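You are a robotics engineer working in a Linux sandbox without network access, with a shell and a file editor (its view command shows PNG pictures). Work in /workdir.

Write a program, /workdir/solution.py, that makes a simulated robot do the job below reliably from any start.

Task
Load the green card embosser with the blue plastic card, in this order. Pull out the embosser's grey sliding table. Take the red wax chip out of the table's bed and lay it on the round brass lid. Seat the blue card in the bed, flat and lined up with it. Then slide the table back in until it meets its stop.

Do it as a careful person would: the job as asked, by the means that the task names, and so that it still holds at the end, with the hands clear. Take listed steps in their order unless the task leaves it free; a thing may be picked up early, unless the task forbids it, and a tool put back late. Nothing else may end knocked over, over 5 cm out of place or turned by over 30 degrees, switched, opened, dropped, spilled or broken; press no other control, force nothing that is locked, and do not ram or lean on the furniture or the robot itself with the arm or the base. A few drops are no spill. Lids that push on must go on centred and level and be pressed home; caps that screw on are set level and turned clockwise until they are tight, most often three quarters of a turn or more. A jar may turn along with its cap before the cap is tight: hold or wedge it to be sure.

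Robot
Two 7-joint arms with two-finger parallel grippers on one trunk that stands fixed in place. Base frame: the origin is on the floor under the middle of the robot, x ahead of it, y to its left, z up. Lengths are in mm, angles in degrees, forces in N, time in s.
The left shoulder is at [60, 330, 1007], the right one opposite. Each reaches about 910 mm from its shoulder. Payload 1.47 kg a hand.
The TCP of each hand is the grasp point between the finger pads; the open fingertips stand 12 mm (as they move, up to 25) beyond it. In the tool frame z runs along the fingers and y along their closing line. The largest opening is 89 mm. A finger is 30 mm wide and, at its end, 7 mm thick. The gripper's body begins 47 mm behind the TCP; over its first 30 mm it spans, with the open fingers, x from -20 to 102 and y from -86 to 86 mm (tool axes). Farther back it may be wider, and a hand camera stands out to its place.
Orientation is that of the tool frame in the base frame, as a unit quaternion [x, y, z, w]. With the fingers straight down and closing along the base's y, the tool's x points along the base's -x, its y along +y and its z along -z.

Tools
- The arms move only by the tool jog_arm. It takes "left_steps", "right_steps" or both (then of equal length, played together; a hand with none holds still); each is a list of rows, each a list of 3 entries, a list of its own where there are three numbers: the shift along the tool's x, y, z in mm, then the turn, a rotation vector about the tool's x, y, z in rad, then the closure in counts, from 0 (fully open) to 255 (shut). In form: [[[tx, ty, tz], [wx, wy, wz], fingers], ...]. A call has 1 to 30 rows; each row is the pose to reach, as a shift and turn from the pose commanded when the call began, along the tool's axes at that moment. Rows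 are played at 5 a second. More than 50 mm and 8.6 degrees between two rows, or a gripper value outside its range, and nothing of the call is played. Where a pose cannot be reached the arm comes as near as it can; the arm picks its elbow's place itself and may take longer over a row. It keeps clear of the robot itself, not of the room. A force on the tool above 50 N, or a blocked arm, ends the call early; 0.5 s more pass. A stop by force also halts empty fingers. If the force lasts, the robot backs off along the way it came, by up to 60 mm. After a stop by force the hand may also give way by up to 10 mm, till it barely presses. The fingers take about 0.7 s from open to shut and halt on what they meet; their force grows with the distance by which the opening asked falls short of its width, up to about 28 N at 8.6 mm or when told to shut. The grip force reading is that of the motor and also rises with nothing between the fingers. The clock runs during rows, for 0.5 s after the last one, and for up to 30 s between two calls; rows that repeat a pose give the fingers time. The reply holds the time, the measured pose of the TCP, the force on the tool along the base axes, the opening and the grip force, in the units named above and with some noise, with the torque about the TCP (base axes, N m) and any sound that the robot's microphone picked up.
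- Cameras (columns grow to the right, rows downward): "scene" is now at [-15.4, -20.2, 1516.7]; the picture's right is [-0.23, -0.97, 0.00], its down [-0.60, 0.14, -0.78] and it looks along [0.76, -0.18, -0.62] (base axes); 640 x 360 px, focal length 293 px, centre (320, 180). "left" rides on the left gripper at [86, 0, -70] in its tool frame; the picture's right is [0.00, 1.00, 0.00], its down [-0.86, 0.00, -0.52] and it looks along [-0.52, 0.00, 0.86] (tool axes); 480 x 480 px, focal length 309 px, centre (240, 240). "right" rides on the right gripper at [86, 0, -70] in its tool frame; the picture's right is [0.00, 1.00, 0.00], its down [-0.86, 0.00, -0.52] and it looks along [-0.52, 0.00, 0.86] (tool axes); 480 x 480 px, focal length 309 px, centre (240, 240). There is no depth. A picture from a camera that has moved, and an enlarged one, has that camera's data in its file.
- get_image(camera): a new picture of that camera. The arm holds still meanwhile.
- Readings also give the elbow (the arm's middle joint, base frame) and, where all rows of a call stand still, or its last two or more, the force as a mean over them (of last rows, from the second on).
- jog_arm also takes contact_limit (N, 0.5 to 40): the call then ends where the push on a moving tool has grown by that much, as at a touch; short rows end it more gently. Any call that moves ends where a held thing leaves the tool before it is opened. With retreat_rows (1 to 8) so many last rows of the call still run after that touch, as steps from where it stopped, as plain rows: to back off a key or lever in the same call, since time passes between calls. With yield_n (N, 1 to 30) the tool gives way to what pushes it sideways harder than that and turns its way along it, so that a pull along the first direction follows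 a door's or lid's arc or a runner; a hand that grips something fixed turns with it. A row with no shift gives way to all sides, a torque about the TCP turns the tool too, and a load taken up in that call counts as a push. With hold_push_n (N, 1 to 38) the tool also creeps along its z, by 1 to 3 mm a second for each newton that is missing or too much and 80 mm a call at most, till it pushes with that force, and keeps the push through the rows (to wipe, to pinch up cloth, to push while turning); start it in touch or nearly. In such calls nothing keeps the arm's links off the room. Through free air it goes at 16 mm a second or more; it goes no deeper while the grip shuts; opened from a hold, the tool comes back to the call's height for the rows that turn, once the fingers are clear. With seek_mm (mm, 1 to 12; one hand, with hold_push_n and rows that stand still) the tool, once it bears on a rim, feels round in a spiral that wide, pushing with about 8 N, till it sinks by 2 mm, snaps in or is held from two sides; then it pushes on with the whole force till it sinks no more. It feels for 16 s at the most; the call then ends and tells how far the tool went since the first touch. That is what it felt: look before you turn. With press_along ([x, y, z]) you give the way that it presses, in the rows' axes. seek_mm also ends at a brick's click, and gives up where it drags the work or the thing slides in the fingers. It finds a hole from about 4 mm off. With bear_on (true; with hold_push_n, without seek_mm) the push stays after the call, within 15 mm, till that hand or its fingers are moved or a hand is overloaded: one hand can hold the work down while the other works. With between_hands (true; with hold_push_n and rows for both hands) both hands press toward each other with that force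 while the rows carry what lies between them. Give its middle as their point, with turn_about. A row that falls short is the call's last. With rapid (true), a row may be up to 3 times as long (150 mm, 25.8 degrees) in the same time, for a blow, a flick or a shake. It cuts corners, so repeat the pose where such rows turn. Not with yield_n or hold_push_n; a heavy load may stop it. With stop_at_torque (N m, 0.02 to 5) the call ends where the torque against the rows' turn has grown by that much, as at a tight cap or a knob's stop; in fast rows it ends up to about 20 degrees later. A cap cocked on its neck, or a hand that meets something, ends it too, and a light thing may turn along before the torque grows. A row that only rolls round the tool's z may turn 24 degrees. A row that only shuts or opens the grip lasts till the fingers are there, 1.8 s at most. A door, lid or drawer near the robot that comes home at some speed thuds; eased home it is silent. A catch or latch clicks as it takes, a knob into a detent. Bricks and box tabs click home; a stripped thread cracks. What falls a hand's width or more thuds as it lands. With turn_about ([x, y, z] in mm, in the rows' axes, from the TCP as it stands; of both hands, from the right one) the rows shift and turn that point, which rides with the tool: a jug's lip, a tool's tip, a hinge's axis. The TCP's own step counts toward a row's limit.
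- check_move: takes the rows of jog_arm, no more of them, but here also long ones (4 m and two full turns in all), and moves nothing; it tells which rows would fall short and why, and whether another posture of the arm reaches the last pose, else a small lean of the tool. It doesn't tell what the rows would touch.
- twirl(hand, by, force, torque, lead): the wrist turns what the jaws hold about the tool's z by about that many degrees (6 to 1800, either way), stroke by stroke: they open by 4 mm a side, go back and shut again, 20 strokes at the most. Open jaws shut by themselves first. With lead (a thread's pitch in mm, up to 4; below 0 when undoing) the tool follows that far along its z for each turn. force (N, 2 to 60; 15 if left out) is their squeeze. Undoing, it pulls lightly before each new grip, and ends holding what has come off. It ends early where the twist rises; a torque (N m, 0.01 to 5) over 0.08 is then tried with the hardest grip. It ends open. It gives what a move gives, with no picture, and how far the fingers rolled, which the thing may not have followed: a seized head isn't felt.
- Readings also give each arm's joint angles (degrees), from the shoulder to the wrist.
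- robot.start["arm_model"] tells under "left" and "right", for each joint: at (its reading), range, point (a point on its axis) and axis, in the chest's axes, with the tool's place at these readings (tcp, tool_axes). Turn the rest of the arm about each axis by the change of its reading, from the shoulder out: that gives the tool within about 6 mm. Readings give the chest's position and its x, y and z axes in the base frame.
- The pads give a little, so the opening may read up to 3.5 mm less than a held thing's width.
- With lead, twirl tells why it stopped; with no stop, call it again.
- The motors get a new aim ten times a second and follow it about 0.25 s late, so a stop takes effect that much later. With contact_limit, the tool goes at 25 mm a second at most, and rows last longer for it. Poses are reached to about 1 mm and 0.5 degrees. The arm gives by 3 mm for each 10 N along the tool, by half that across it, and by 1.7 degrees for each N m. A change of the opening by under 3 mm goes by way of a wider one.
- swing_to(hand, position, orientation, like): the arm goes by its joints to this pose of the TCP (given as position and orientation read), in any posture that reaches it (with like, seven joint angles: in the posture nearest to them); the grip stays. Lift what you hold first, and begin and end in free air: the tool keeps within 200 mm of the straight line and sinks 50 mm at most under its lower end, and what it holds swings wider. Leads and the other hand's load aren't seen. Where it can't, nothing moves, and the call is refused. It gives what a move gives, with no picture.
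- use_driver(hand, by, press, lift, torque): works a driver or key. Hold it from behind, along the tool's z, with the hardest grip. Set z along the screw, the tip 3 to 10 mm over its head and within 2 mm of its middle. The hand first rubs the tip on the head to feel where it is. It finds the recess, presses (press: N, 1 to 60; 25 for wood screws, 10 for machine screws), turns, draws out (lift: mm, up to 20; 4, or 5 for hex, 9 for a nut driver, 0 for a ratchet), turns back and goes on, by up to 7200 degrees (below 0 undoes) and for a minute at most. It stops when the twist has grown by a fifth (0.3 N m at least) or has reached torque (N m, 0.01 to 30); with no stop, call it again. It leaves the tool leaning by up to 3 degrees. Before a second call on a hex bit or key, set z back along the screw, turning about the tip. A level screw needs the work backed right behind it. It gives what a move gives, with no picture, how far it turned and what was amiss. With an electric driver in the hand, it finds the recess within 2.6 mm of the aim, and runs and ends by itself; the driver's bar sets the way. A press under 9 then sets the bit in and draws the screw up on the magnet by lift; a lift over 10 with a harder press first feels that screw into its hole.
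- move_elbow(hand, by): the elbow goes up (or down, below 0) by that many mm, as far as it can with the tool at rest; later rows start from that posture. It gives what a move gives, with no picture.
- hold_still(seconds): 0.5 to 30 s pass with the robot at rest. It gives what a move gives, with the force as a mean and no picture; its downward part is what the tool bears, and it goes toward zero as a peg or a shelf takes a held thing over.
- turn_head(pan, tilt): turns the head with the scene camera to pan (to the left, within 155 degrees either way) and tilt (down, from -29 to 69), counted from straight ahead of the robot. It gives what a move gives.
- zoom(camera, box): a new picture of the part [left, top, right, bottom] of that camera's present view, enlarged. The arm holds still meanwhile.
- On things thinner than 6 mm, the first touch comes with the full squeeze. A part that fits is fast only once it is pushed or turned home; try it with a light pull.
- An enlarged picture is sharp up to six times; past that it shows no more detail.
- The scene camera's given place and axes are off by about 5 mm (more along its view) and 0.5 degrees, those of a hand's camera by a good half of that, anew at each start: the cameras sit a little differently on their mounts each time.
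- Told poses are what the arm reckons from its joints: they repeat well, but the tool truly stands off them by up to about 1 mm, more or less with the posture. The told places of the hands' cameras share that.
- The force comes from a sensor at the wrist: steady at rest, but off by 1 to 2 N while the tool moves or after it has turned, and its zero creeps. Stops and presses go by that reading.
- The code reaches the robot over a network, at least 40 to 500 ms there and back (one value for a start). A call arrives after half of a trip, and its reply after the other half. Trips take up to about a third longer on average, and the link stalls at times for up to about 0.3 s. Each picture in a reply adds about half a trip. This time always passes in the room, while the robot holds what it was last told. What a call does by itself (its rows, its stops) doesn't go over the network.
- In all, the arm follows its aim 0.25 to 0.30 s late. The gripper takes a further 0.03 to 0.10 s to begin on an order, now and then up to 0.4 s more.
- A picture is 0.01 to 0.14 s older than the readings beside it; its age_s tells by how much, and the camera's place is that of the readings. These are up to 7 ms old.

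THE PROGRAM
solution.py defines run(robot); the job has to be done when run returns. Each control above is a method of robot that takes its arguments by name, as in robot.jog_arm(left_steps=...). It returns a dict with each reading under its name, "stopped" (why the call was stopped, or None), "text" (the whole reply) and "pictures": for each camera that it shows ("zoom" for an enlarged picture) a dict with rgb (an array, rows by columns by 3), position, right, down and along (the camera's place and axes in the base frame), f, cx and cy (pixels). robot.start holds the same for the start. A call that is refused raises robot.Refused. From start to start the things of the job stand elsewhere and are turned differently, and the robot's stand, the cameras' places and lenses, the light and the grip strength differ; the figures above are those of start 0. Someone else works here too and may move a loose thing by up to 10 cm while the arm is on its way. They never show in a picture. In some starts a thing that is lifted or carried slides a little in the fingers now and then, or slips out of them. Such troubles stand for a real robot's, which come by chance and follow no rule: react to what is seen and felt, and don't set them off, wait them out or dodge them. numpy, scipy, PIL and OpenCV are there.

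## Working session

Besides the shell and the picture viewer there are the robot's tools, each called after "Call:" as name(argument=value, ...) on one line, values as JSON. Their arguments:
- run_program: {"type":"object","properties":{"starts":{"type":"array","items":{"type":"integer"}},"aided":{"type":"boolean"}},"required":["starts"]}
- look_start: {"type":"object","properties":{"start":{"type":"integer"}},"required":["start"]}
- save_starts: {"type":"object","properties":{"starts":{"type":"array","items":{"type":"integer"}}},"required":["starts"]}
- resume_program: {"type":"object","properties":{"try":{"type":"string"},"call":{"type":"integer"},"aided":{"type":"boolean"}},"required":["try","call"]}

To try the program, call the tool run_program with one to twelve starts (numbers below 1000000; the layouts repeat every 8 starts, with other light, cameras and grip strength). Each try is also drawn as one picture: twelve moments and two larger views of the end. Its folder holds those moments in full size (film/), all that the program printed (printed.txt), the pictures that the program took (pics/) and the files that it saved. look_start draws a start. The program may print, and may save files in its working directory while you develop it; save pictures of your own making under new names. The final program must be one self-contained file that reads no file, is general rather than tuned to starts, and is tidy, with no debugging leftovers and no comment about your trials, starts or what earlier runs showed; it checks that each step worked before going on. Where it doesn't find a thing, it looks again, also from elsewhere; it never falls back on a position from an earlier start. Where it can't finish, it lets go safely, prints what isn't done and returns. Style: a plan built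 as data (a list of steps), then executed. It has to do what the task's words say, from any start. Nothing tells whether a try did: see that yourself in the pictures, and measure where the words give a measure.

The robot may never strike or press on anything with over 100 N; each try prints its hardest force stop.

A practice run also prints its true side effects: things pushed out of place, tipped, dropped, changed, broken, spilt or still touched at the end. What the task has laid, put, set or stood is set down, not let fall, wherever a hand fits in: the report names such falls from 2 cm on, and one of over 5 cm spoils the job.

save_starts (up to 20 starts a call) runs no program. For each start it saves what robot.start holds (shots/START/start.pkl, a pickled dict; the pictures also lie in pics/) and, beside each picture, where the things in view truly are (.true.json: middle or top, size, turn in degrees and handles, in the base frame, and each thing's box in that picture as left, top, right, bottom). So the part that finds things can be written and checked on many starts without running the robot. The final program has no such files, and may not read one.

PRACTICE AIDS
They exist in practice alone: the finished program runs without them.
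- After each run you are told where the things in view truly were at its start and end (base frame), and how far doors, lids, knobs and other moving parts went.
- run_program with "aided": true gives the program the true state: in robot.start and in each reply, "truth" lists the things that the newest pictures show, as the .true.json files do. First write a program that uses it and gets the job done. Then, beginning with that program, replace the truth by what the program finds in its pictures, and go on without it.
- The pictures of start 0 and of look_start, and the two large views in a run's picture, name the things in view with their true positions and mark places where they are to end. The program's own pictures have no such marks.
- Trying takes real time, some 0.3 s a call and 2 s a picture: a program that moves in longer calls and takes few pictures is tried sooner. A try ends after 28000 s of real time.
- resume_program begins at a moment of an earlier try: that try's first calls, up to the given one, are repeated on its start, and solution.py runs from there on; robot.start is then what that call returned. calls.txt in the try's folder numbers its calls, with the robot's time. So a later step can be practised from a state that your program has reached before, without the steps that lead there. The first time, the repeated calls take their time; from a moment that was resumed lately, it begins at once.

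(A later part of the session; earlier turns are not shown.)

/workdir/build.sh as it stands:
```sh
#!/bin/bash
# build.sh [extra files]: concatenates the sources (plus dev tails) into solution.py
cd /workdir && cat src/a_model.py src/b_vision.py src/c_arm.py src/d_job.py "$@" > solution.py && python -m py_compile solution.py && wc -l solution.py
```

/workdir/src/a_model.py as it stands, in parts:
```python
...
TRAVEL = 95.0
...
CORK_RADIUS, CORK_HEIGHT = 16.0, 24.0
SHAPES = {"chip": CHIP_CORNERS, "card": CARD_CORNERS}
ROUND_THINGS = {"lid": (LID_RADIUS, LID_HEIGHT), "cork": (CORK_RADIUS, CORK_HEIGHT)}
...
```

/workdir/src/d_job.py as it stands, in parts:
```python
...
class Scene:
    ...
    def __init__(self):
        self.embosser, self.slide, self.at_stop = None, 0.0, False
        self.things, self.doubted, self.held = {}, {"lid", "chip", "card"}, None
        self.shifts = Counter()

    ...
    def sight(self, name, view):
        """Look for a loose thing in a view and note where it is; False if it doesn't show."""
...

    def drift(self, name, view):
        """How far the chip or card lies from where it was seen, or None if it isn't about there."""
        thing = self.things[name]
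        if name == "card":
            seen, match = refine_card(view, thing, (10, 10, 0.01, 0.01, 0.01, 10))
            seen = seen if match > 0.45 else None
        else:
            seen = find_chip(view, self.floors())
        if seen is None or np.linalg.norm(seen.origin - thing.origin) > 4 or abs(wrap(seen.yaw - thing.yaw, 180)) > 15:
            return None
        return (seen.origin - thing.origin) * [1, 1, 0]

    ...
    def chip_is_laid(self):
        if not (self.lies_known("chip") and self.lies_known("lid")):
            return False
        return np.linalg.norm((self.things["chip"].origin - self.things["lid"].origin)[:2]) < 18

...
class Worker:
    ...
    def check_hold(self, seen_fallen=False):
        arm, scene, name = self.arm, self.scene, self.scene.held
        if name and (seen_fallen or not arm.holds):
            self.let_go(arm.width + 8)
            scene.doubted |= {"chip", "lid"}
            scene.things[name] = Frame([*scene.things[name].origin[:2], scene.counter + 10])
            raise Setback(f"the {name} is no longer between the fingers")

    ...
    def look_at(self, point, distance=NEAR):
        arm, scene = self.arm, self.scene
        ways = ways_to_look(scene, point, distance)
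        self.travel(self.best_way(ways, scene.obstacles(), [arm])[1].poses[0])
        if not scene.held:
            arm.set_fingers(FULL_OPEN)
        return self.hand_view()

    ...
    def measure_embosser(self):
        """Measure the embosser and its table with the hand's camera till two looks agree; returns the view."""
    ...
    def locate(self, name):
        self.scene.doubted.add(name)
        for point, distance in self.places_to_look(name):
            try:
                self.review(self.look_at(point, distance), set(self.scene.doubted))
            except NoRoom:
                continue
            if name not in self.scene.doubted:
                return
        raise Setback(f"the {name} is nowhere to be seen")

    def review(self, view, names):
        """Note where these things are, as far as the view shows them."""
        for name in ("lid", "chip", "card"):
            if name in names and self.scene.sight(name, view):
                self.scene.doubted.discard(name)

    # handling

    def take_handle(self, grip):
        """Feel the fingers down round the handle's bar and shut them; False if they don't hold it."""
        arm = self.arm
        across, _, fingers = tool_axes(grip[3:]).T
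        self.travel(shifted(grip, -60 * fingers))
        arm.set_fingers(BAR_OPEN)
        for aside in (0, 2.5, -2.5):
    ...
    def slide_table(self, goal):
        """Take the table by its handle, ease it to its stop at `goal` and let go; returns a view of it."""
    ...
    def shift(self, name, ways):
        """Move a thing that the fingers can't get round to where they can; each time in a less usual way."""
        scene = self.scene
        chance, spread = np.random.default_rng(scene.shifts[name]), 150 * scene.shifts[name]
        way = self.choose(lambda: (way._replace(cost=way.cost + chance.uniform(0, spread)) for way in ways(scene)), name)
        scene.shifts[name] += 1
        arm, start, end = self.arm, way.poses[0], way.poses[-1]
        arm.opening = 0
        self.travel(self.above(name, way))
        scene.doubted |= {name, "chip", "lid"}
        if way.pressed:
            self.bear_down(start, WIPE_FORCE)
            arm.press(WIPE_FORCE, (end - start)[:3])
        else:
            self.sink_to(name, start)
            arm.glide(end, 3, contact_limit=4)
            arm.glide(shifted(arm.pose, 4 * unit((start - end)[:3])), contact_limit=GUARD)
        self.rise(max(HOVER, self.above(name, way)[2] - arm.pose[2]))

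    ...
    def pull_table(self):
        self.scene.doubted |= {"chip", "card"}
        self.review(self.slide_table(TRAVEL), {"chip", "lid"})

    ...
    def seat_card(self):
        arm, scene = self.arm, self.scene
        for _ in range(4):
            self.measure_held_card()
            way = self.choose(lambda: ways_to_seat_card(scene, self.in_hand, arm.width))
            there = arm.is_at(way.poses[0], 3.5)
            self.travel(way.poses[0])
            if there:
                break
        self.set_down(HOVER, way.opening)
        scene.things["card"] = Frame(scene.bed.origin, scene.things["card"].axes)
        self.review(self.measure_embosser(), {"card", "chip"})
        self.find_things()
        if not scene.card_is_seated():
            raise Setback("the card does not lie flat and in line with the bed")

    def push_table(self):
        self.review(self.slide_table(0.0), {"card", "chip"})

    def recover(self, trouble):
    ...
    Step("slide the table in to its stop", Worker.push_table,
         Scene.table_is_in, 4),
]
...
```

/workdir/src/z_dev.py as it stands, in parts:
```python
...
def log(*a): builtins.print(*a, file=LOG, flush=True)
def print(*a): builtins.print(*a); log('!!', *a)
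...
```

Call:
run_program(starts=[30,10,31,33], aided=true)

```text
start 30: the program ran to its end; ended at 233 s after 96 calls; force stops 0; side effects: none; picture: runs/023_start30/film.png
truly, at the start (base frame, mm): card embosser table middle [765.0, 120.0, 917.0], slid to 0.0 (shut 0.0, open 95.0); dye chip middle [770.0, 120.0, 930.0], turned 0.0 degrees; brass lid middle [610.0, -30.0, 905.0], turned 0.0 degrees; prepaid gift card middle [660.0, -130.0, 924.0], turned 0.0 degrees; card embosser bed top [770.0, 120.0, 924.0], turned -90.0 degrees; card embosser lever middle [769.0, 78.0, 1154.0], turned to -0.0 degrees (shut 0.0, open 60.0); blank gift card middle [620.0, 360.0, 900.0], turned -86.0 degrees
truly, at the end (base frame, mm): card embosser table middle [765.0, 120.0, 917.0], slid to 0.0 (shut 0.0, open 95.0); dye chip middle [610.0, -31.0, 917.0], turned -34.0 degrees; brass lid middle [610.0, -30.0, 905.0], turned 0.0 degrees; prepaid gift card middle [769.0, 121.0, 924.0], turned -90.0 degrees; card embosser bed top [770.0, 120.0, 924.0], turned -90.0 degrees; blank gift card middle [620.0, 360.0, 900.0], turned -86.0 degrees; jar labeller crank middle [686.0, -478.0, 978.0], turned to 0.0 degrees (shut 0.0, open 360.0); jar labeller chuck middle [720.0, -350.0, 957.0], turned to 0.0 degrees (shut 0.0, open 360.0); blank gift card middle [710.0, 360.0, 900.0], turned -86.0 degrees; foil press power switch middle [716.0, 508.0, 936.0], turned to -22.0 degrees (shut -22.0, open 22.0); foil press lever middle [749.0, 598.0, 1154.0], turned to -0.0 degrees (shut 0.0, open 60.0); jar labeller wheel middle [795.0, -350.0, 1000.0], turned to -0.0 degrees (shut 0.0, open 360.0); cork stopper middle [660.0, -130.0, 912.0], turned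 0.0 degrees
truly, parts that move: card embosser table slides from 0 (shut) to 95 (open) mm: 0 at the start, 0 to 95 on the way, 0 at the end; card embosser lever turns from 0 (shut) to 60 (open) degrees: -0 at the start, -0 to -0 on the way, -0 at the end; foil press power switch turns from -22 (shut) to 22 (open) degrees: -22 at the start, -22 to -22 on the way, -22 at the end; foil press lever turns from 0 (shut) to 60 (open) degrees: -0 at the start, -0 to -0 on the way, -0 at the end; jar labeller crank turns from 0 (shut) to 360 (open) degrees: 0 at the start, 0 to 0 on the way, 0 at the end; jar labeller chuck turns from 0 (shut) to 360 (open) degrees: 0 at the start, 0 to 0 on the way, 0 at the end; jar labeller wheel turns from 0 (shut) to 360 (open) degrees: -0 at the start, -0 to -0 on the way, -0 at the end; card embosser ram slides from 0 (shut) to 35 (open) mm: 0 at the start, 0 to 0 on the way, 0 at the end
Done: the chip lies on the lid, the card is seated and the table is at its stop.

start 10: the program ran to its end; ended at 230 s after 95 calls; force stops 0; side effects: none; picture: runs/023_start10/film.png
truly, at the start (base frame, mm): card embosser table middle [865.0, 20.0, 917.0], slid to 0.0 (shut 0.0, open 95.0); dye chip middle [870.0, 20.0, 930.0], turned 0.0 degrees; brass lid middle [710.0, -130.0, 905.0], turned 0.0 degrees; prepaid gift card middle [760.0, -230.0, 924.0], turned 0.0 degrees; card embosser bed top [870.0, 20.0, 924.0], turned -90.0 degrees
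truly, at the end (base frame, mm): card embosser table middle [865.0, 20.0, 917.0], slid to 0.1 (shut 0.0, open 95.0); dye chip middle [710.0, -131.0, 917.0], turned 1.0 degrees; brass lid middle [710.0, -130.0, 905.0], turned 0.0 degrees; prepaid gift card middle [871.0, 21.0, 924.0], turned 90.0 degrees; card embosser bed top [870.0, 20.0, 924.0], turned -90.0 degrees; blank gift card middle [720.0, 260.0, 900.0], turned -86.0 degrees
truly, parts that move: card embosser table slides from 0 (shut) to 95 (open) mm: 0 at the start, 0 to 95 on the way, 0.1 at the end; card embosser ram slides from 0 (shut) to 35 (open) mm: 0 at the start, 0 to 0 on the way, 0 at the end; card embosser lever turns from 0 (shut) to 60 (open) degrees: -0 at the start, -0 to -0 on the way, -0 at the end; card cupboard drawer slides from 0 (shut) to 234 (open) mm: 0 at the start, 0 to 0 on the way, 0 at the end; foil press power switch turns from -22 (shut) to 22 (open) degrees: -22 at the start, -22 to -22 on the way, -22 at the end; jar labeller chuck turns from 0 (shut) to 360 (open) degrees: 0 at the start, 0 to 0 on the way, 0 at the end; jar labeller wheel turns from 0 (shut) to 360 (open) degrees: -0 at the start, -0 to -0 on the way, -0 at the end; jar labeller fork slides from 0 (shut) to 8 (open) mm: -0 at the start, -0 to -0 on the way, -0 at the end
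Done: the chip lies on the lid, the card is seated and the table is at its stop.

start 31: the program ran to its end; ended at 193 s after 92 calls; force stops 0; side effects: none; picture: runs/023_start31/film.png
truly, at the start (base frame, mm): card embosser table middle [765.0, 120.0, 917.0], slid to 0.0 (shut 0.0, open 95.0); dye chip middle [770.0, 120.0, 930.0], turned 0.0 degrees; brass lid middle [610.0, -30.0, 905.0], turned 0.0 degrees; prepaid gift card middle [660.0, -130.0, 924.0], turned 0.0 degrees; card embosser bed top [770.0, 120.0, 924.0], turned -90.0 degrees; card embosser lever middle [769.0, 78.0, 1154.0], turned to -0.0 degrees (shut 0.0, open 60.0); blank gift card middle [620.0, 360.0, 900.0], turned -86.0 degrees; jar labeller chuck middle [720.0, -350.0, 957.0], turned to 0.0 degrees (shut 0.0, open 360.0)
truly, at the end (base frame, mm): card embosser table middle [765.0, 120.0, 917.0], slid to 0.0 (shut 0.0, open 95.0); dye chip middle [610.0, -30.0, 917.0], turned 0.0 degrees; brass lid middle [610.0, -30.0, 905.0], turned 0.0 degrees; prepaid gift card middle [769.0, 121.0, 924.0], turned -90.0 degrees; card embosser bed top [770.0, 120.0, 924.0], turned -90.0 degrees; blank gift card middle [620.0, 360.0, 900.0], turned -86.0 degrees; jar labeller crank middle [686.0, -478.0, 978.0], turned to 0.0 degrees (shut 0.0, open 360.0); jar labeller chuck middle [720.0, -350.0, 957.0], turned to 0.0 degrees (shut 0.0, open 360.0); blank gift card middle [710.0, 360.0, 900.0], turned -86.0 degrees; foil press power switch middle [716.0, 508.0, 936.0], turned to -22.0 degrees (shut -22.0, open 22.0); foil press lever middle [749.0, 598.0, 1154.0], turned to -0.0 degrees (shut 0.0, open 60.0); jar labeller wheel middle [795.0, -350.0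, 1000.0], turned to -0.0 degrees (shut 0.0, open 360.0); cork stopper middle [660.0, -130.0, 912.0], turned 0.0 degrees
truly, parts that move: card embosser table slides from 0 (shut) to 95 (open) mm: 0 at the start, 0 to 95 on the way, 0 at the end; card embosser lever turns from 0 (shut) to 60 (open) degrees: -0 at the start, -0 to -0 on the way, -0 at the end; jar labeller chuck turns from 0 (shut) to 360 (open) degrees: 0 at the start, 0 to 0 on the way, 0 at the end; foil press power switch turns from -22 (shut) to 22 (open) degrees: -22 at the start, -22 to -22 on the way, -22 at the end; foil press lever turns from 0 (shut) to 60 (open) degrees: -0 at the start, -0 to -0 on the way, -0 at the end; jar labeller crank turns from 0 (shut) to 360 (open) degrees: 0 at the start, 0 to 0 on the way, 0 at the end; jar labeller wheel turns from 0 (shut) to 360 (open) degrees: -0 at the start, -0 to -0 on the way, -0 at the end; card embosser ram slides from 0 (shut) to 35 (open) mm: 0 at the start, 0 to 0 on the way, 0 at the end
Done: the chip lies on the lid, the card is seated and the table is at its stop.

start 33: the program ran to its end; ended at 206 s after 95 calls; force stops 0; side effects: none; picture: runs/023_start33/film.png
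truly, at the start (base frame, mm): card embosser table middle [765.0, 120.0, 917.0], slid to 0.0 (shut 0.0, open 95.0); dye chip middle [770.0, 120.0, 930.0], turned 0.0 degrees; brass lid middle [610.0, -30.0, 905.0], turned 0.0 degrees; prepaid gift card middle [660.0, -130.0, 924.0], turned 0.0 degrees; card embosser bed top [770.0, 120.0, 924.0], turned -90.0 degrees; card embosser lever middle [769.0, 78.0, 1154.0], turned to -0.0 degrees (shut 0.0, open 60.0); blank gift card middle [620.0, 360.0, 900.0], turned -86.0 degrees; card embosser ram middle [770.0, 120.0, 1003.0], slid to 0.0 (shut 0.0, open 35.0)
truly, at the end (base frame, mm): card embosser table middle [765.0, 120.0, 917.0], slid to 0.0 (shut 0.0, open 95.0); dye chip middle [611.0, -30.0, 917.0], turned 0.0 degrees; brass lid middle [610.0, -30.0, 905.0], turned 0.0 degrees; prepaid gift card middle [770.0, 121.0, 924.0], turned -90.0 degrees; card embosser bed top [770.0, 120.0, 924.0], turned -90.0 degrees; blank gift card middle [620.0, 360.0, 900.0], turned -86.0 degrees; jar labeller crank middle [686.0, -478.0, 978.0], turned to 0.0 degrees (shut 0.0, open 360.0); jar labeller chuck middle [720.0, -350.0, 957.0], turned to 0.0 degrees (shut 0.0, open 360.0); blank gift card middle [710.0, 360.0, 900.0], turned -86.0 degrees; foil press power switch middle [716.0, 508.0, 936.0], turned to -22.0 degrees (shut -22.0, open 22.0); foil press lever middle [749.0, 598.0, 1154.0], turned to -0.0 degrees (shut 0.0, open 60.0); jar labeller wheel middle [795.0, -350.0, 1000.0], turned to -0.0 degrees (shut 0.0, open 360.0); cork stopper middle [660.0, -130.0, 912.0], turned 0.0 degrees
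truly, parts that move: card embosser table slides from 0 (shut) to 95 (open) mm: 0 at the start, 0 to 95 on the way, 0 at the end; card embosser lever turns from 0 (shut) to 60 (open) degrees: -0 at the start, -0 to -0 on the way, -0 at the end; card embosser ram slides from 0 (shut) to 35 (open) mm: 0 at the start, 0 to 0 on the way, 0 at the end; foil press power switch turns from -22 (shut) to 22 (open) degrees: -22 at the start, -22 to -22 on the way, -22 at the end; foil press lever turns from 0 (shut) to 60 (open) degrees: -0 at the start, -0 to -0 on the way, -0 at the end; jar labeller crank turns from 0 (shut) to 360 (open) degrees: 0 at the start, 0 to 0 on the way, 0 at the end; jar labeller chuck turns from 0 (shut) to 360 (open) degrees: 0 at the start, 0 to 0 on the way, 0 at the end; jar labeller wheel turns from 0 (shut) to 360 (open) degrees: -0 at the start, -0 to -0 on the way, -0 at the end
Done: the chip lies on the lid, the card is seated and the table is at its stop.
```

```bash
cd /workdir && python - <<'E'
p='src/d_job.py'; s=open(p).read()
def rep(a,b):
    global s
    assert s.count(a)==1,a
    s=s.replace(a,b)
a=s.index("    def review(self, view, names):"); b=s.index("    # handling")
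s=s[:a]+s[b:]
rep('''    def drift(self, name, view):''','''    def review(self, view):
        """Note where the doubted things are, as far as a view shows them, and keep an eye on a laid chip."""
        was_laid = self.chip_is_laid()
        wanted = self.doubted | ({"lid", "chip"} if was_laid or "chip" in self.doubted else set())
        for name in LOOSE_THINGS:
            if name in wanted and self.sight(name, view):
                self.doubted.discard(name)
        if was_laid and not self.chip_is_laid():
            self.doubted |= {"lid", "chip"}

    def drift(self, name, view):''')
rep('{}, {"lid", "chip", "card"}, None','{}, set(LOOSE_THINGS), None')
rep('''        for name in ("lid", "chip", "card"):
            if name in self.scene.doubted:''','''        for name in LOOSE_THINGS:
            if name in self.scene.doubted:''')
rep('''            scene.doubted |= {"chip", "lid"}
            scene.things[name]''','''            scene.things[name]''')
rep("self.review(self.look_at(point, distance), set(self.scene.doubted))","self.scene.review(self.look_at(point, distance))")
rep('''scene.doubted |= {name, "chip", "lid"}''','scene.doubted.add(name)')
rep('''self.review(self.slide_table(TRAVEL), {"chip", "lid"})''','self.scene.review(self.slide_table(TRAVEL))')
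rep('''        self.review(self.measure_embosser(), {"card", "chip"})
''','''        scene.doubted.add("chip")
        scene.review(self.measure_embosser())
''')
rep('''        self.review(self.slide_table(0.0), {"card", "chip"})
''','''        view = self.slide_table(0.0)
        self.scene.review(view)
        if self.scene.drift("card", view) is None:
            self.scene.sight("card", view)
''')
rep("Scene.table_is_in, 4)","Scene.table_is_in, 6)")
open(p,'w').write(s)
p='src/a_model.py'; s=open(p).read()
rep('''SHAPES = {''','''LOOSE_THINGS = ("lid", "chip", "card")
SHAPES = {''')
open(p,'w').write(s)
E
./build.sh src/z_dev.py; python -m pyflakes solution.py 2>&1 | head; awk 'length>120' src/[a-d]*.py
```

```text
1520 solution.py
python3.13: No module named pyflakes
        yield Way(abs(heading) / 30 + abs(skew) + abs(lean - 32) / 5 + above - room / 5, poses, round(span) + room, span)
    for (side, length, span), share, lean in product(card_sides(card), np.linspace(-0.39, 0.39, 7), (20, 30, 38, 45, 52)):
            if 10 < in_hand.slope < 60 and all(clearance(grip, hand_skin(width), blocks) >= 0 for width in (opening, span)):
        way = self.choose(lambda: (way._replace(cost=way.cost + chance.uniform(0, spread)) for way in ways(scene)), name)
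```

Call:
run_program(starts=[100,101,102,103,104,105,106,107])

```text
start 100: the program ran to its end; ended at 187 s after 87 calls; force stops 0; side effects: none; picture: runs/024_start100/film.png
truly, at the start (base frame, mm): card embosser table middle [765.0, 120.0, 917.0], slid to 0.0 (shut 0.0, open 95.0); dye chip middle [770.0, 120.0, 930.0], turned 0.0 degrees; brass lid middle [610.0, -30.0, 905.0], turned 0.0 degrees; prepaid gift card middle [660.0, -130.0, 924.0], turned 0.0 degrees; card embosser bed top [770.0, 120.0, 924.0], turned -90.0 degrees; cork stopper middle [660.0, -130.0, 912.0], turned 0.0 degrees; blank gift card middle [620.0, 360.0, 900.0], turned -86.0 degrees; card embosser lever middle [769.0, 78.0, 1154.0], turned to -0.0 degrees (shut 0.0, open 60.0)
truly, at the end (base frame, mm): card embosser table middle [765.0, 120.0, 917.0], slid to -0.0 (shut 0.0, open 95.0); dye chip middle [611.0, -29.0, 917.0], turned 0.0 degrees; brass lid middle [610.0, -30.0, 905.0], turned 0.0 degrees; prepaid gift card middle [771.0, 122.0, 924.0], turned -90.0 degrees; card embosser bed top [770.0, 120.0, 924.0], turned -90.0 degrees; blank gift card middle [620.0, 360.0, 900.0], turned -86.0 degrees; jar labeller crank middle [686.0, -478.0, 978.0], turned to 0.0 degrees (shut 0.0, open 360.0); jar labeller chuck middle [720.0, -350.0, 957.0], turned to 0.0 degrees (shut 0.0, open 360.0); blank gift card middle [710.0, 360.0, 900.0], turned -86.0 degrees; foil press power switch middle [716.0, 508.0, 936.0], turned to -22.0 degrees (shut -22.0, open 22.0); foil press lever middle [749.0, 598.0, 1154.0], turned to -0.0 degrees (shut 0.0, open 60.0); jar labeller wheel middle [795.0, -350.0, 1000.0], turned to -0.0 degrees (shut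 0.0, open 360.0); cork stopper middle [660.0, -130.0, 912.0], turned 0.0 degrees
truly, parts that move: card embosser table slides from 0 (shut) to 95 (open) mm: 0 at the start, 0 to 95 on the way, -0 at the end; card embosser lever turns from 0 (shut) to 60 (open) degrees: -0 at the start, -0 to -0 on the way, -0 at the end; foil press lever turns from 0 (shut) to 60 (open) degrees: -0 at the start, -0 to -0 on the way, -0 at the end; jar labeller crank turns from 0 (shut) to 360 (open) degrees: 0 at the start, 0 to 0 on the way, 0 at the end; jar labeller chuck turns from 0 (shut) to 360 (open) degrees: 0 at the start, 0 to 0 on the way, 0 at the end; jar labeller wheel turns from 0 (shut) to 360 (open) degrees: -0 at the start, -0 to -0 on the way, -0 at the end; jar labeller fork slides from 0 (shut) to 8 (open) mm: -0 at the start, -0 to -0 on the way, -0 at the end; foil press power switch turns from -22 (shut) to 22 (open) degrees: -22 at the start, -22 to -22 on the way, -22 at the end
Done: the chip lies on the lid, the card is seated and the table is at its stop.

start 101: the program ran to its end; ended at 186 s after 86 calls; force stops 0; side effects: none; picture: runs/024_start101/film.png
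truly, at the start (base frame, mm): card embosser table middle [765.0, 120.0, 917.0], slid to 0.0 (shut 0.0, open 95.0); dye chip middle [770.0, 120.0, 930.0], turned 0.0 degrees; brass lid middle [610.0, -30.0, 905.0], turned 0.0 degrees; prepaid gift card middle [660.0, -130.0, 924.0], turned 0.0 degrees; card embosser bed top [770.0, 120.0, 924.0], turned -90.0 degrees; card embosser lever middle [769.0, 78.0, 1154.0], turned to -0.0 degrees (shut 0.0, open 60.0)
truly, at the end (base frame, mm): card embosser table middle [765.0, 120.0, 917.0], slid to -0.0 (shut 0.0, open 95.0); dye chip middle [610.0, -30.0, 917.0], turned 0.0 degrees; brass lid middle [610.0, -30.0, 905.0], turned 0.0 degrees; prepaid gift card middle [771.0, 119.0, 924.0], turned -90.0 degrees; card embosser bed top [770.0, 120.0, 924.0], turned -90.0 degrees; blank gift card middle [620.0, 360.0, 900.0], turned -86.0 degrees; jar labeller crank middle [686.0, -478.0, 978.0], turned to 0.0 degrees (shut 0.0, open 360.0); jar labeller chuck middle [720.0, -350.0, 957.0], turned to 0.0 degrees (shut 0.0, open 360.0); blank gift card middle [710.0, 360.0, 900.0], turned -86.0 degrees; foil press power switch middle [716.0, 508.0, 936.0], turned to -22.0 degrees (shut -22.0, open 22.0); foil press lever middle [749.0, 598.0, 1154.0], turned to -0.0 degrees (shut 0.0, open 60.0); jar labeller wheel middle [795.0, -350.0, 1000.0], turned to -0.0 degrees (shut 0.0, open 360.0); cork stopper middle [660.0, -130.0, 912.0], turned 0.0 degrees
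truly, parts that move: card embosser table slides from 0 (shut) to 95 (open) mm: 0 at the start, 0 to 95 on the way, -0 at the end; card embosser lever turns from 0 (shut) to 60 (open) degrees: -0 at the start, -0 to -0 on the way, -0 at the end; foil press power switch turns from -22 (shut) to 22 (open) degrees: -22 at the start, -22 to -22 on the way, -22 at the end; foil press lever turns from 0 (shut) to 60 (open) degrees: -0 at the start, -0 to -0 on the way, -0 at the end; jar labeller crank turns from 0 (shut) to 360 (open) degrees: 0 at the start, 0 to 0 on the way, 0 at the end; jar labeller chuck turns from 0 (shut) to 360 (open) degrees: 0 at the start, 0 to 0 on the way, 0 at the end; jar labeller wheel turns from 0 (shut) to 360 (open) degrees: -0 at the start, -0 to -0 on the way, -0 at the end; jar labeller fork slides from 0 (shut) to 8 (open) mm: -0 at the start, -0 to -0 on the way, -0 at the end
Done: the chip lies on the lid, the card is seated and the table is at its stop.

start 102: the program ran to its end; ended at 204 s after 85 calls; force stops 0; side effects: none; picture: runs/024_start102/film.png
truly, at the start (base frame, mm): card embosser table middle [765.0, 120.0, 917.0], slid to 0.0 (shut 0.0, open 95.0); dye chip middle [770.0, 120.0, 930.0], turned 0.0 degrees; brass lid middle [610.0, -30.0, 905.0], turned 0.0 degrees; prepaid gift card middle [660.0, -130.0, 924.0], turned 0.0 degrees; card embosser bed top [770.0, 120.0, 924.0], turned -90.0 degrees; cork stopper middle [660.0, -130.0, 912.0], turned 0.0 degrees; blank gift card middle [620.0, 360.0, 900.0], turned -86.0 degrees; card embosser lever middle [769.0, 78.0, 1154.0], turned to -0.0 degrees (shut 0.0, open 60.0); card embosser ram middle [770.0, 120.0, 1003.0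], slid to 0.0 (shut 0.0, open 35.0)
truly, at the end (base frame, mm): card embosser table middle [765.0, 120.0, 917.0], slid to 0.0 (shut 0.0, open 95.0); dye chip middle [611.0, -31.0, 917.0], turned 0.0 degrees; brass lid middle [610.0, -30.0, 905.0], turned 0.0 degrees; prepaid gift card middle [770.0, 118.0, 924.0], turned -90.0 degrees; card embosser bed top [770.0, 120.0, 924.0], turned -90.0 degrees; blank gift card middle [620.0, 360.0, 900.0], turned -86.0 degrees; jar labeller crank middle [686.0, -478.0, 978.0], turned to 0.0 degrees (shut 0.0, open 360.0); jar labeller chuck middle [720.0, -350.0, 957.0], turned to 0.0 degrees (shut 0.0, open 360.0); blank gift card middle [710.0, 360.0, 900.0], turned -86.0 degrees; foil press power switch middle [716.0, 508.0, 936.0], turned to -22.0 degrees (shut -22.0, open 22.0); foil press lever middle [749.0, 598.0, 1154.0], turned to -0.0 degrees (shut 0.0, open 60.0); jar labeller wheel middle [795.0, -350.0, 1000.0], turned to -0.0 degrees (shut 0.0, open 360.0); cork stopper middle [660.0, -130.0, 912.0], turned 0.0 degrees
truly, parts that move: card embosser table slides from 0 (shut) to 95 (open) mm: 0 at the start, 0 to 95 on the way, 0 at the end; card embosser lever turns from 0 (shut) to 60 (open) degrees: -0 at the start, -0 to -0 on the way, -0 at the end; card embosser ram slides from 0 (shut) to 35 (open) mm: 0 at the start, 0 to 0 on the way, 0 at the end; foil press power switch turns from -22 (shut) to 22 (open) degrees: -22 at the start, -22 to -22 on the way, -22 at the end; jar labeller crank turns from 0 (shut) to 360 (open) degrees: 0 at the start, 0 to 0 on the way, 0 at the end; jar labeller chuck turns from 0 (shut) to 360 (open) degrees: 0 at the start, 0 to 0 on the way, 0 at the end; foil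 press lever turns from 0 (shut) to 60 (open) degrees: -0 at the start, -0 to -0 on the way, -0 at the end; jar labeller wheel turns from 0 (shut) to 360 (open) degrees: -0 at the start, -0 to -0 on the way, -0 at the end
Done: the chip lies on the lid, the card is seated and the table is at its stop.

start 103: the program ran to its end; ended at 213 s after 86 calls; force stops 0; side effects: none; picture: runs/024_start103/film.png
truly, at the start (base frame, mm): card embosser table middle [765.0, 120.0, 917.0], slid to 0.0 (shut 0.0, open 95.0); dye chip middle [770.0, 120.0, 930.0], turned 0.0 degrees; brass lid middle [610.0, -30.0, 905.0], turned 0.0 degrees; prepaid gift card middle [660.0, -130.0, 924.0], turned 0.0 degrees; card embosser bed top [770.0, 120.0, 924.0], turned -90.0 degrees; card embosser lever middle [769.0, 78.0, 1154.0], turned to -0.0 degrees (shut 0.0, open 60.0); blank gift card middle [620.0, 360.0, 900.0], turned -86.0 degrees
truly, at the end (base frame, mm): card embosser table middle [765.0, 120.0, 917.0], slid to -0.0 (shut 0.0, open 95.0); dye chip middle [610.0, -29.0, 917.0], turned 0.0 degrees; brass lid middle [610.0, -30.0, 905.0], turned 0.0 degrees; prepaid gift card middle [771.0, 121.0, 924.0], turned -90.0 degrees; card embosser bed top [770.0, 120.0, 924.0], turned -90.0 degrees; blank gift card middle [620.0, 360.0, 900.0], turned -86.0 degrees; jar labeller crank middle [686.0, -478.0, 978.0], turned to 0.0 degrees (shut 0.0, open 360.0); jar labeller chuck middle [720.0, -350.0, 957.0], turned to 0.0 degrees (shut 0.0, open 360.0); blank gift card middle [710.0, 360.0, 900.0], turned -86.0 degrees; foil press power switch middle [716.0, 508.0, 936.0], turned to -22.0 degrees (shut -22.0, open 22.0); foil press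 lever middle [749.0, 598.0, 1154.0], turned to -0.0 degrees (shut 0.0, open 60.0); jar labeller wheel middle [795.0, -350.0, 1000.0], turned to -0.0 degrees (shut 0.0, open 360.0); cork stopper middle [660.0, -130.0, 912.0], turned 0.0 degrees
truly, parts that move: card embosser table slides from 0 (shut) to 95 (open) mm: 0 at the start, 0 to 95 on the way, -0 at the end; card embosser lever turns from 0 (shut) to 60 (open) degrees: -0 at the start, -0 to -0 on the way, -0 at the end; foil press lever turns from 0 (shut) to 60 (open) degrees: -0 at the start, -0 to -0 on the way, -0 at the end; jar labeller crank turns from 0 (shut) to 360 (open) degrees: 0 at the start, 0 to 0 on the way, 0 at the end; jar labeller chuck turns from 0 (shut) to 360 (open) degrees: 0 at the start, 0 to 0 on the way, 0 at the end; jar labeller wheel turns from 0 (shut) to 360 (open) degrees: -0 at the start, -0 to -0 on the way, -0 at the end; foil press power switch turns from -22 (shut) to 22 (open) degrees: -22 at the start, -22 to -22 on the way, -22 at the end; card embosser ram slides from 0 (shut) to 35 (open) mm: 0 at the start, 0 to 0 on the way, 0 at the end
Done: the chip lies on the lid, the card is seated and the table is at its stop.

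start 104: the program ran to its end; ended at 201 s after 85 calls; force stops 0; side effects: none; picture: runs/024_start104/film.png
truly, at the start (base frame, mm): card embosser table middle [815.0, 170.0, 917.0], slid to 0.0 (shut 0.0, open 95.0); dye chip middle [820.0, 170.0, 930.0], turned 0.0 degrees; brass lid middle [660.0, 20.0, 905.0], turned 0.0 degrees; prepaid gift card middle [710.0, -80.0, 924.0], turned 0.0 degrees; card embosser bed top [820.0, 170.0, 924.0], turned -90.0 degrees
truly, at the end (base frame, mm): card embosser table middle [815.0, 170.0, 917.0], slid to -0.0 (shut 0.0, open 95.0); dye chip middle [661.0, 23.0, 917.0], turned 1.0 degrees; brass lid middle [660.0, 20.0, 905.0], turned 0.0 degrees; prepaid gift card middle [821.0, 170.0, 924.0], turned -90.0 degrees; card embosser bed top [820.0, 170.0, 924.0], turned -90.0 degrees; blank gift card middle [670.0, 410.0, 900.0], turned -86.0 degrees; jar labeller crank middle [736.0, -428.0, 978.0], turned to 0.0 degrees (shut 0.0, open 360.0); jar labeller chuck middle [770.0, -300.0, 957.0], turned to 0.0 degrees (shut 0.0, open 360.0); blank gift card middle [760.0, 410.0, 900.0], turned -86.0 degrees
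truly, parts that move: card embosser table slides from 0 (shut) to 95 (open) mm: 0 at the start, 0 to 95 on the way, -0 at the end; jar labeller crank turns from 0 (shut) to 360 (open) degrees: 0 at the start, 0 to 0 on the way, 0 at the end; jar labeller chuck turns from 0 (shut) to 360 (open) degrees: 0 at the start, 0 to 0 on the way, 0 at the end; card embosser ram slides from 0 (shut) to 35 (open) mm: 0 at the start, 0 to 0 on the way, 0 at the end; card embosser lever turns from 0 (shut) to 60 (open) degrees: -0 at the start, -0 to -0 on the way, -0 at the end; card cupboard drawer slides from 0 (shut) to 234 (open) mm: 0 at the start, 0 to 0 on the way, 0 at the end; jar labeller wheel turns from 0 (shut) to 360 (open) degrees: -0 at the start, -0 to -0 on the way, -0 at the end; jar labeller roller slides from 0 (shut) to 30 (open) mm: 0 at the start, 0 to 0 on the way, 0 at the end
Done: the chip lies on the lid, the card is seated and the table is at its stop.

start 105: the program ran to its end; ended at 193 s after 88 calls; force stops 0; side effects: none; picture: runs/024_start105/film.png
truly, at the start (base frame, mm): card embosser table middle [765.0, 120.0, 917.0], slid to 0.0 (shut 0.0, open 95.0); dye chip middle [770.0, 120.0, 930.0], turned 0.0 degrees; brass lid middle [610.0, -30.0, 905.0], turned 0.0 degrees; prepaid gift card middle [660.0, -130.0, 924.0], turned 0.0 degrees; card embosser bed top [770.0, 120.0, 924.0], turned -90.0 degrees; blank gift card middle [620.0, 360.0, 900.0], turned -86.0 degrees; card embosser lever middle [769.0, 78.0, 1154.0], turned to -0.0 degrees (shut 0.0, open 60.0)
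truly, at the end (base frame, mm): card embosser table middle [765.0, 120.0, 917.0], slid to -0.0 (shut 0.0, open 95.0); dye chip middle [612.0, -28.0, 917.0], turned 0.0 degrees; brass lid middle [610.0, -30.0, 905.0], turned 0.0 degrees; prepaid gift card middle [770.0, 120.0, 924.0], turned -90.0 degrees; card embosser bed top [770.0, 120.0, 924.0], turned -90.0 degrees; blank gift card middle [620.0, 360.0, 900.0], turned -86.0 degrees; jar labeller crank middle [686.0, -478.0, 978.0], turned to 0.0 degrees (shut 0.0, open 360.0); jar labeller chuck middle [720.0, -350.0, 957.0], turned to 0.0 degrees (shut 0.0, open 360.0); blank gift card middle [710.0, 360.0, 900.0], turned -86.0 degrees; foil press power switch middle [716.0, 508.0, 936.0], turned to -22.0 degrees (shut -22.0, open 22.0); foil press lever middle [749.0, 598.0, 1154.0], turned to -0.0 degrees (shut 0.0, open 60.0); jar labeller wheel middle [795.0, -350.0, 1000.0], turned to -0.0 degrees (shut 0.0, open 360.0); cork stopper middle [660.0, -130.0, 912.0], turned 0.0 degrees
truly, parts that move: card embosser table slides from 0 (shut) to 95 (open) mm: 0 at the start, 0 to 95 on the way, -0 at the end; card embosser lever turns from 0 (shut) to 60 (open) degrees: -0 at the start, -0 to -0 on the way, -0 at the end; foil press lever turns from 0 (shut) to 60 (open) degrees: -0 at the start, -0 to -0 on the way, -0 at the end; jar labeller crank turns from 0 (shut) to 360 (open) degrees: 0 at the start, 0 to 0 on the way, 0 at the end; jar labeller chuck turns from 0 (shut) to 360 (open) degrees: 0 at the start, 0 to 0 on the way, 0 at the end; jar labeller wheel turns from 0 (shut) to 360 (open) degrees: -0 at the start, -0 to -0 on the way, -0 at the end; jar labeller fork slides from 0 (shut) to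 8 (open) mm: -0 at the start, -0 to -0 on the way, -0 at the end; foil press power switch turns from -22 (shut) to 22 (open) degrees: -22 at the start, -22 to -22 on the way, -22 at the end
Done: the chip lies on the lid, the card is seated and the table is at its stop.

start 106: the program ran to its end; ended at 211 s after 93 calls; force stops 0; side effects: none; picture: runs/024_start106/film.png
truly, at the start (base frame, mm): card embosser table middle [865.0, 20.0, 917.0], slid to 0.0 (shut 0.0, open 95.0); dye chip middle [870.0, 20.0, 930.0], turned 0.0 degrees; brass lid middle [710.0, -130.0, 905.0], turned 0.0 degrees; prepaid gift card middle [760.0, -230.0, 924.0], turned 0.0 degrees; card embosser bed top [870.0, 20.0, 924.0], turned -90.0 degrees; blank gift card middle [720.0, 260.0, 900.0], turned -86.0 degrees
truly, at the end (base frame, mm): card embosser table middle [865.0, 20.0, 917.0], slid to -0.0 (shut 0.0, open 95.0); dye chip middle [710.0, -130.0, 917.0], turned 0.0 degrees; brass lid middle [710.0, -130.0, 905.0], turned 0.0 degrees; prepaid gift card middle [873.0, 21.0, 924.0], turned 90.0 degrees; card embosser bed top [870.0, 20.0, 924.0], turned -90.0 degrees; blank gift card middle [720.0, 260.0, 900.0], turned -86.0 degrees
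truly, parts that move: card embosser table slides from 0 (shut) to 95 (open) mm: 0 at the start, 0 to 95 on the way, -0 at the end; card embosser ram slides from 0 (shut) to 35 (open) mm: 0 at the start, 0 to 0 on the way, 0 at the end; card embosser lever turns from 0 (shut) to 60 (open) degrees: -0 at the start, -0 to -0 on the way, -0 at the end; card cupboard drawer slides from 0 (shut) to 234 (open) mm: 0 at the start, 0 to 0 on the way, 0 at the end; foil press power switch turns from -22 (shut) to 22 (open) degrees: -22 at the start, -22 to -22 on the way, -22 at the end; jar labeller chuck turns from 0 (shut) to 360 (open) degrees: 0 at the start, 0 to 0 on the way, 0 at the end; jar labeller wheel turns from 0 (shut) to 360 (open) degrees: -0 at the start, -0 to -0 on the way, -0 at the end; jar labeller roller slides from 0 (shut) to 30 (open) mm: 0 at the start, 0 to 0 on the way, 0 at the end
Done: the chip lies on the lid, the card is seated and the table is at its stop.

start 107: the program ran to its end; ended at 223 s after 97 calls; force stops 0; side effects: none; picture: runs/024_start107/film.png
truly, at the start (base frame, mm): card embosser table middle [865.0, 20.0, 917.0], slid to 0.0 (shut 0.0, open 95.0); dye chip middle [870.0, 20.0, 930.0], turned 0.0 degrees; brass lid middle [710.0, -130.0, 905.0], turned 0.0 degrees; prepaid gift card middle [760.0, -230.0, 924.0], turned 0.0 degrees; card embosser bed top [870.0, 20.0, 924.0], turned -90.0 degrees
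truly, at the end (base frame, mm): card embosser table middle [865.0, 20.0, 917.0], slid to 0.0 (shut 0.0, open 95.0); dye chip middle [711.0, -130.0, 917.0], turned -2.0 degrees; brass lid middle [710.0, -130.0, 905.0], turned 0.0 degrees; prepaid gift card middle [870.0, 22.0, 924.0], turned 90.0 degrees; card embosser bed top [870.0, 20.0, 924.0], turned -90.0 degrees; blank gift card middle [720.0, 260.0, 900.0], turned -86.0 degrees
truly, parts that move: card embosser table slides from 0 (shut) to 95 (open) mm: 0 at the start, 0 to 95 on the way, 0 at the end; card embosser ram slides from 0 (shut) to 35 (open) mm: 0 at the start, 0 to 0 on the way, 0 at the end; card embosser lever turns from 0 (shut) to 60 (open) degrees: -0 at the start, -0 to -0 on the way, -0 at the end; card cupboard drawer slides from 0 (shut) to 234 (open) mm: 0 at the start, 0 to 0 on the way, 0 at the end; foil press power switch turns from -22 (shut) to 22 (open) degrees: -22 at the start, -22 to -22 on the way, -22 at the end; jar labeller chuck turns from 0 (shut) to 360 (open) degrees: 0 at the start, 0 to 0 on the way, 0 at the end; jar labeller wheel turns from 0 (shut) to 360 (open) degrees: -0 at the start, -0 to -0 on the way, -0 at the end; jar labeller roller slides from 0 (shut) to 30 (open) mm: 0 at the start, 0 to 0 on the way, 0 at the end
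Done: the chip lies on the lid, the card is seated and the table is at its stop.
```

View /workdir/runs/024_start107/film.png

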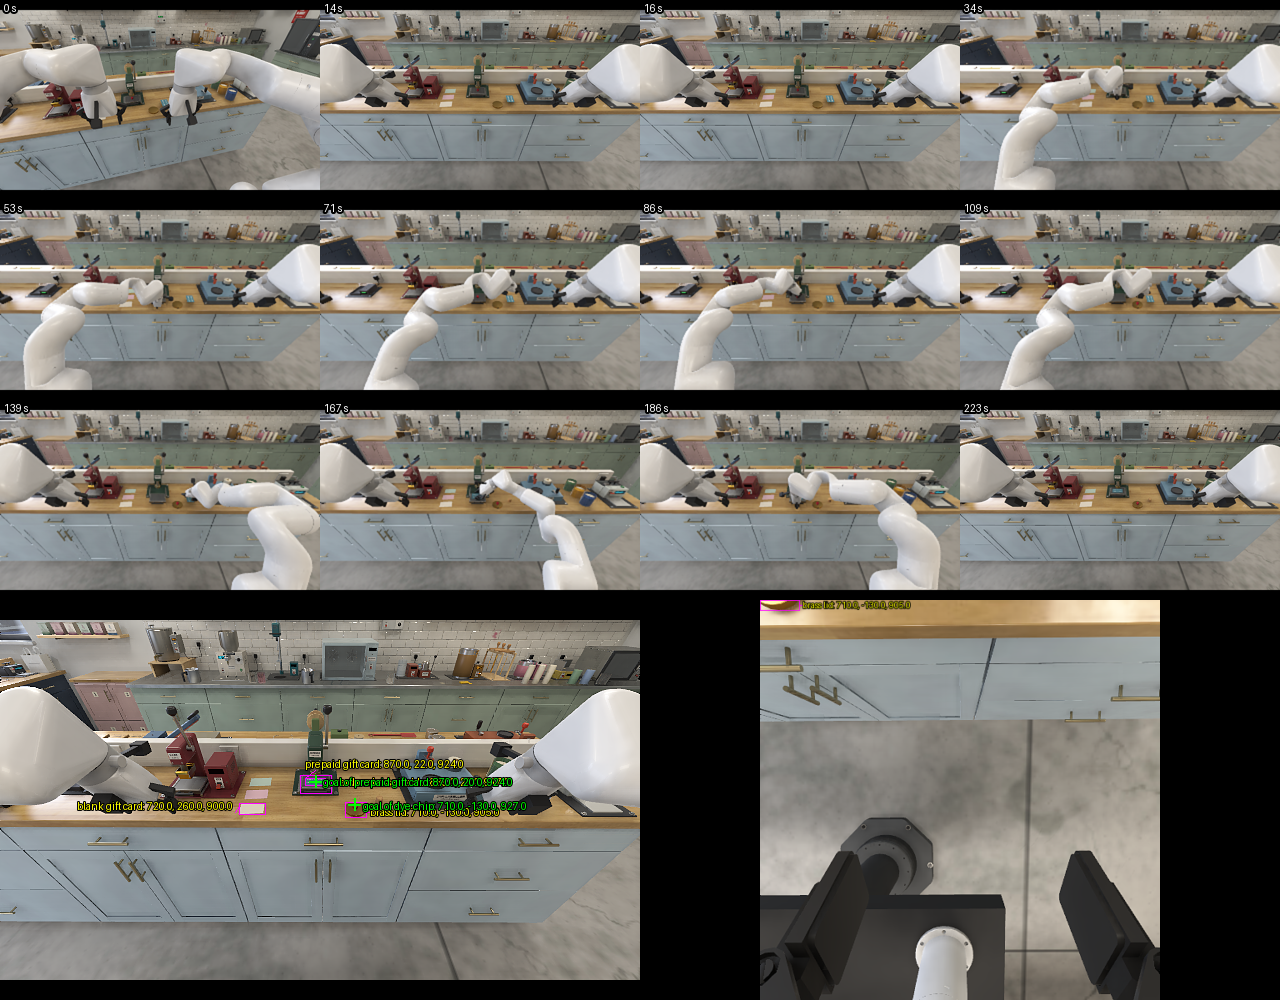

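```bash
cd /workdir && cat > margins.py <<'E'
import sys,re
for r in sys.argv[1:]:
    t=open(r+'/log.txt').read()
    m=[int(float(x.split()[-1])) for x in re.findall(r'fit_embosser \[([^\]]*)\]',t)]
    F=max(max(abs(float(v)) for v in x.split(',')) for x in re.findall(r' F \[([^\]]*)\]',t))
    print(r[5:],m,'mountNone',t.count('find_mount None'),'miss',re.findall(r'sight (\w+) False',t),'driftNone',re.findall(r"drift \('(\w+)', 'None",t),'Fmax',F,'cpu',max(map(float,re.findall(r'cpu ([\d.]+)',t))), set(re.findall(r'thud|click',t)))
E
python margins.py runs/024*
```

```text
024_start100 [81, 82, 82, 84, 90, 84] mountNone 0 miss ['card'] driftNone [] Fmax 2.4 cpu 1.4 set()
024_start101 [71, 100, 97, 100, 98, 94] mountNone 0 miss ['card'] driftNone [] Fmax 2.1 cpu 1.5 set()
024_start102 [84, 85, 88, 99, 99, 83] mountNone 0 miss ['card'] driftNone [] Fmax 1.4 cpu 1.7 set()
024_start103 [82, 92, 91, 100, 100, 89] mountNone 0 miss ['card'] driftNone [] Fmax 5.4 cpu 1.4 set()
024_start104 [77, 81, 96, 94, 91, 86] mountNone 0 miss ['card'] driftNone [] Fmax 2.7 cpu 1.4 {'thud'}
024_start105 [81, 100, 87, 99, 99, 86] mountNone 0 miss ['card'] driftNone [] Fmax 4.8 cpu 1.7 set()
024_start106 [75, 93, 99, 99, 100, 100, 95] mountNone 0 miss ['card'] driftNone [] Fmax 3.3 cpu 1.6 set()
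024_start107 [82, 89, 96, 91, 99, 98, 80] mountNone 0 miss ['card'] driftNone [] Fmax 1.2 cpu 1.8 set()
```

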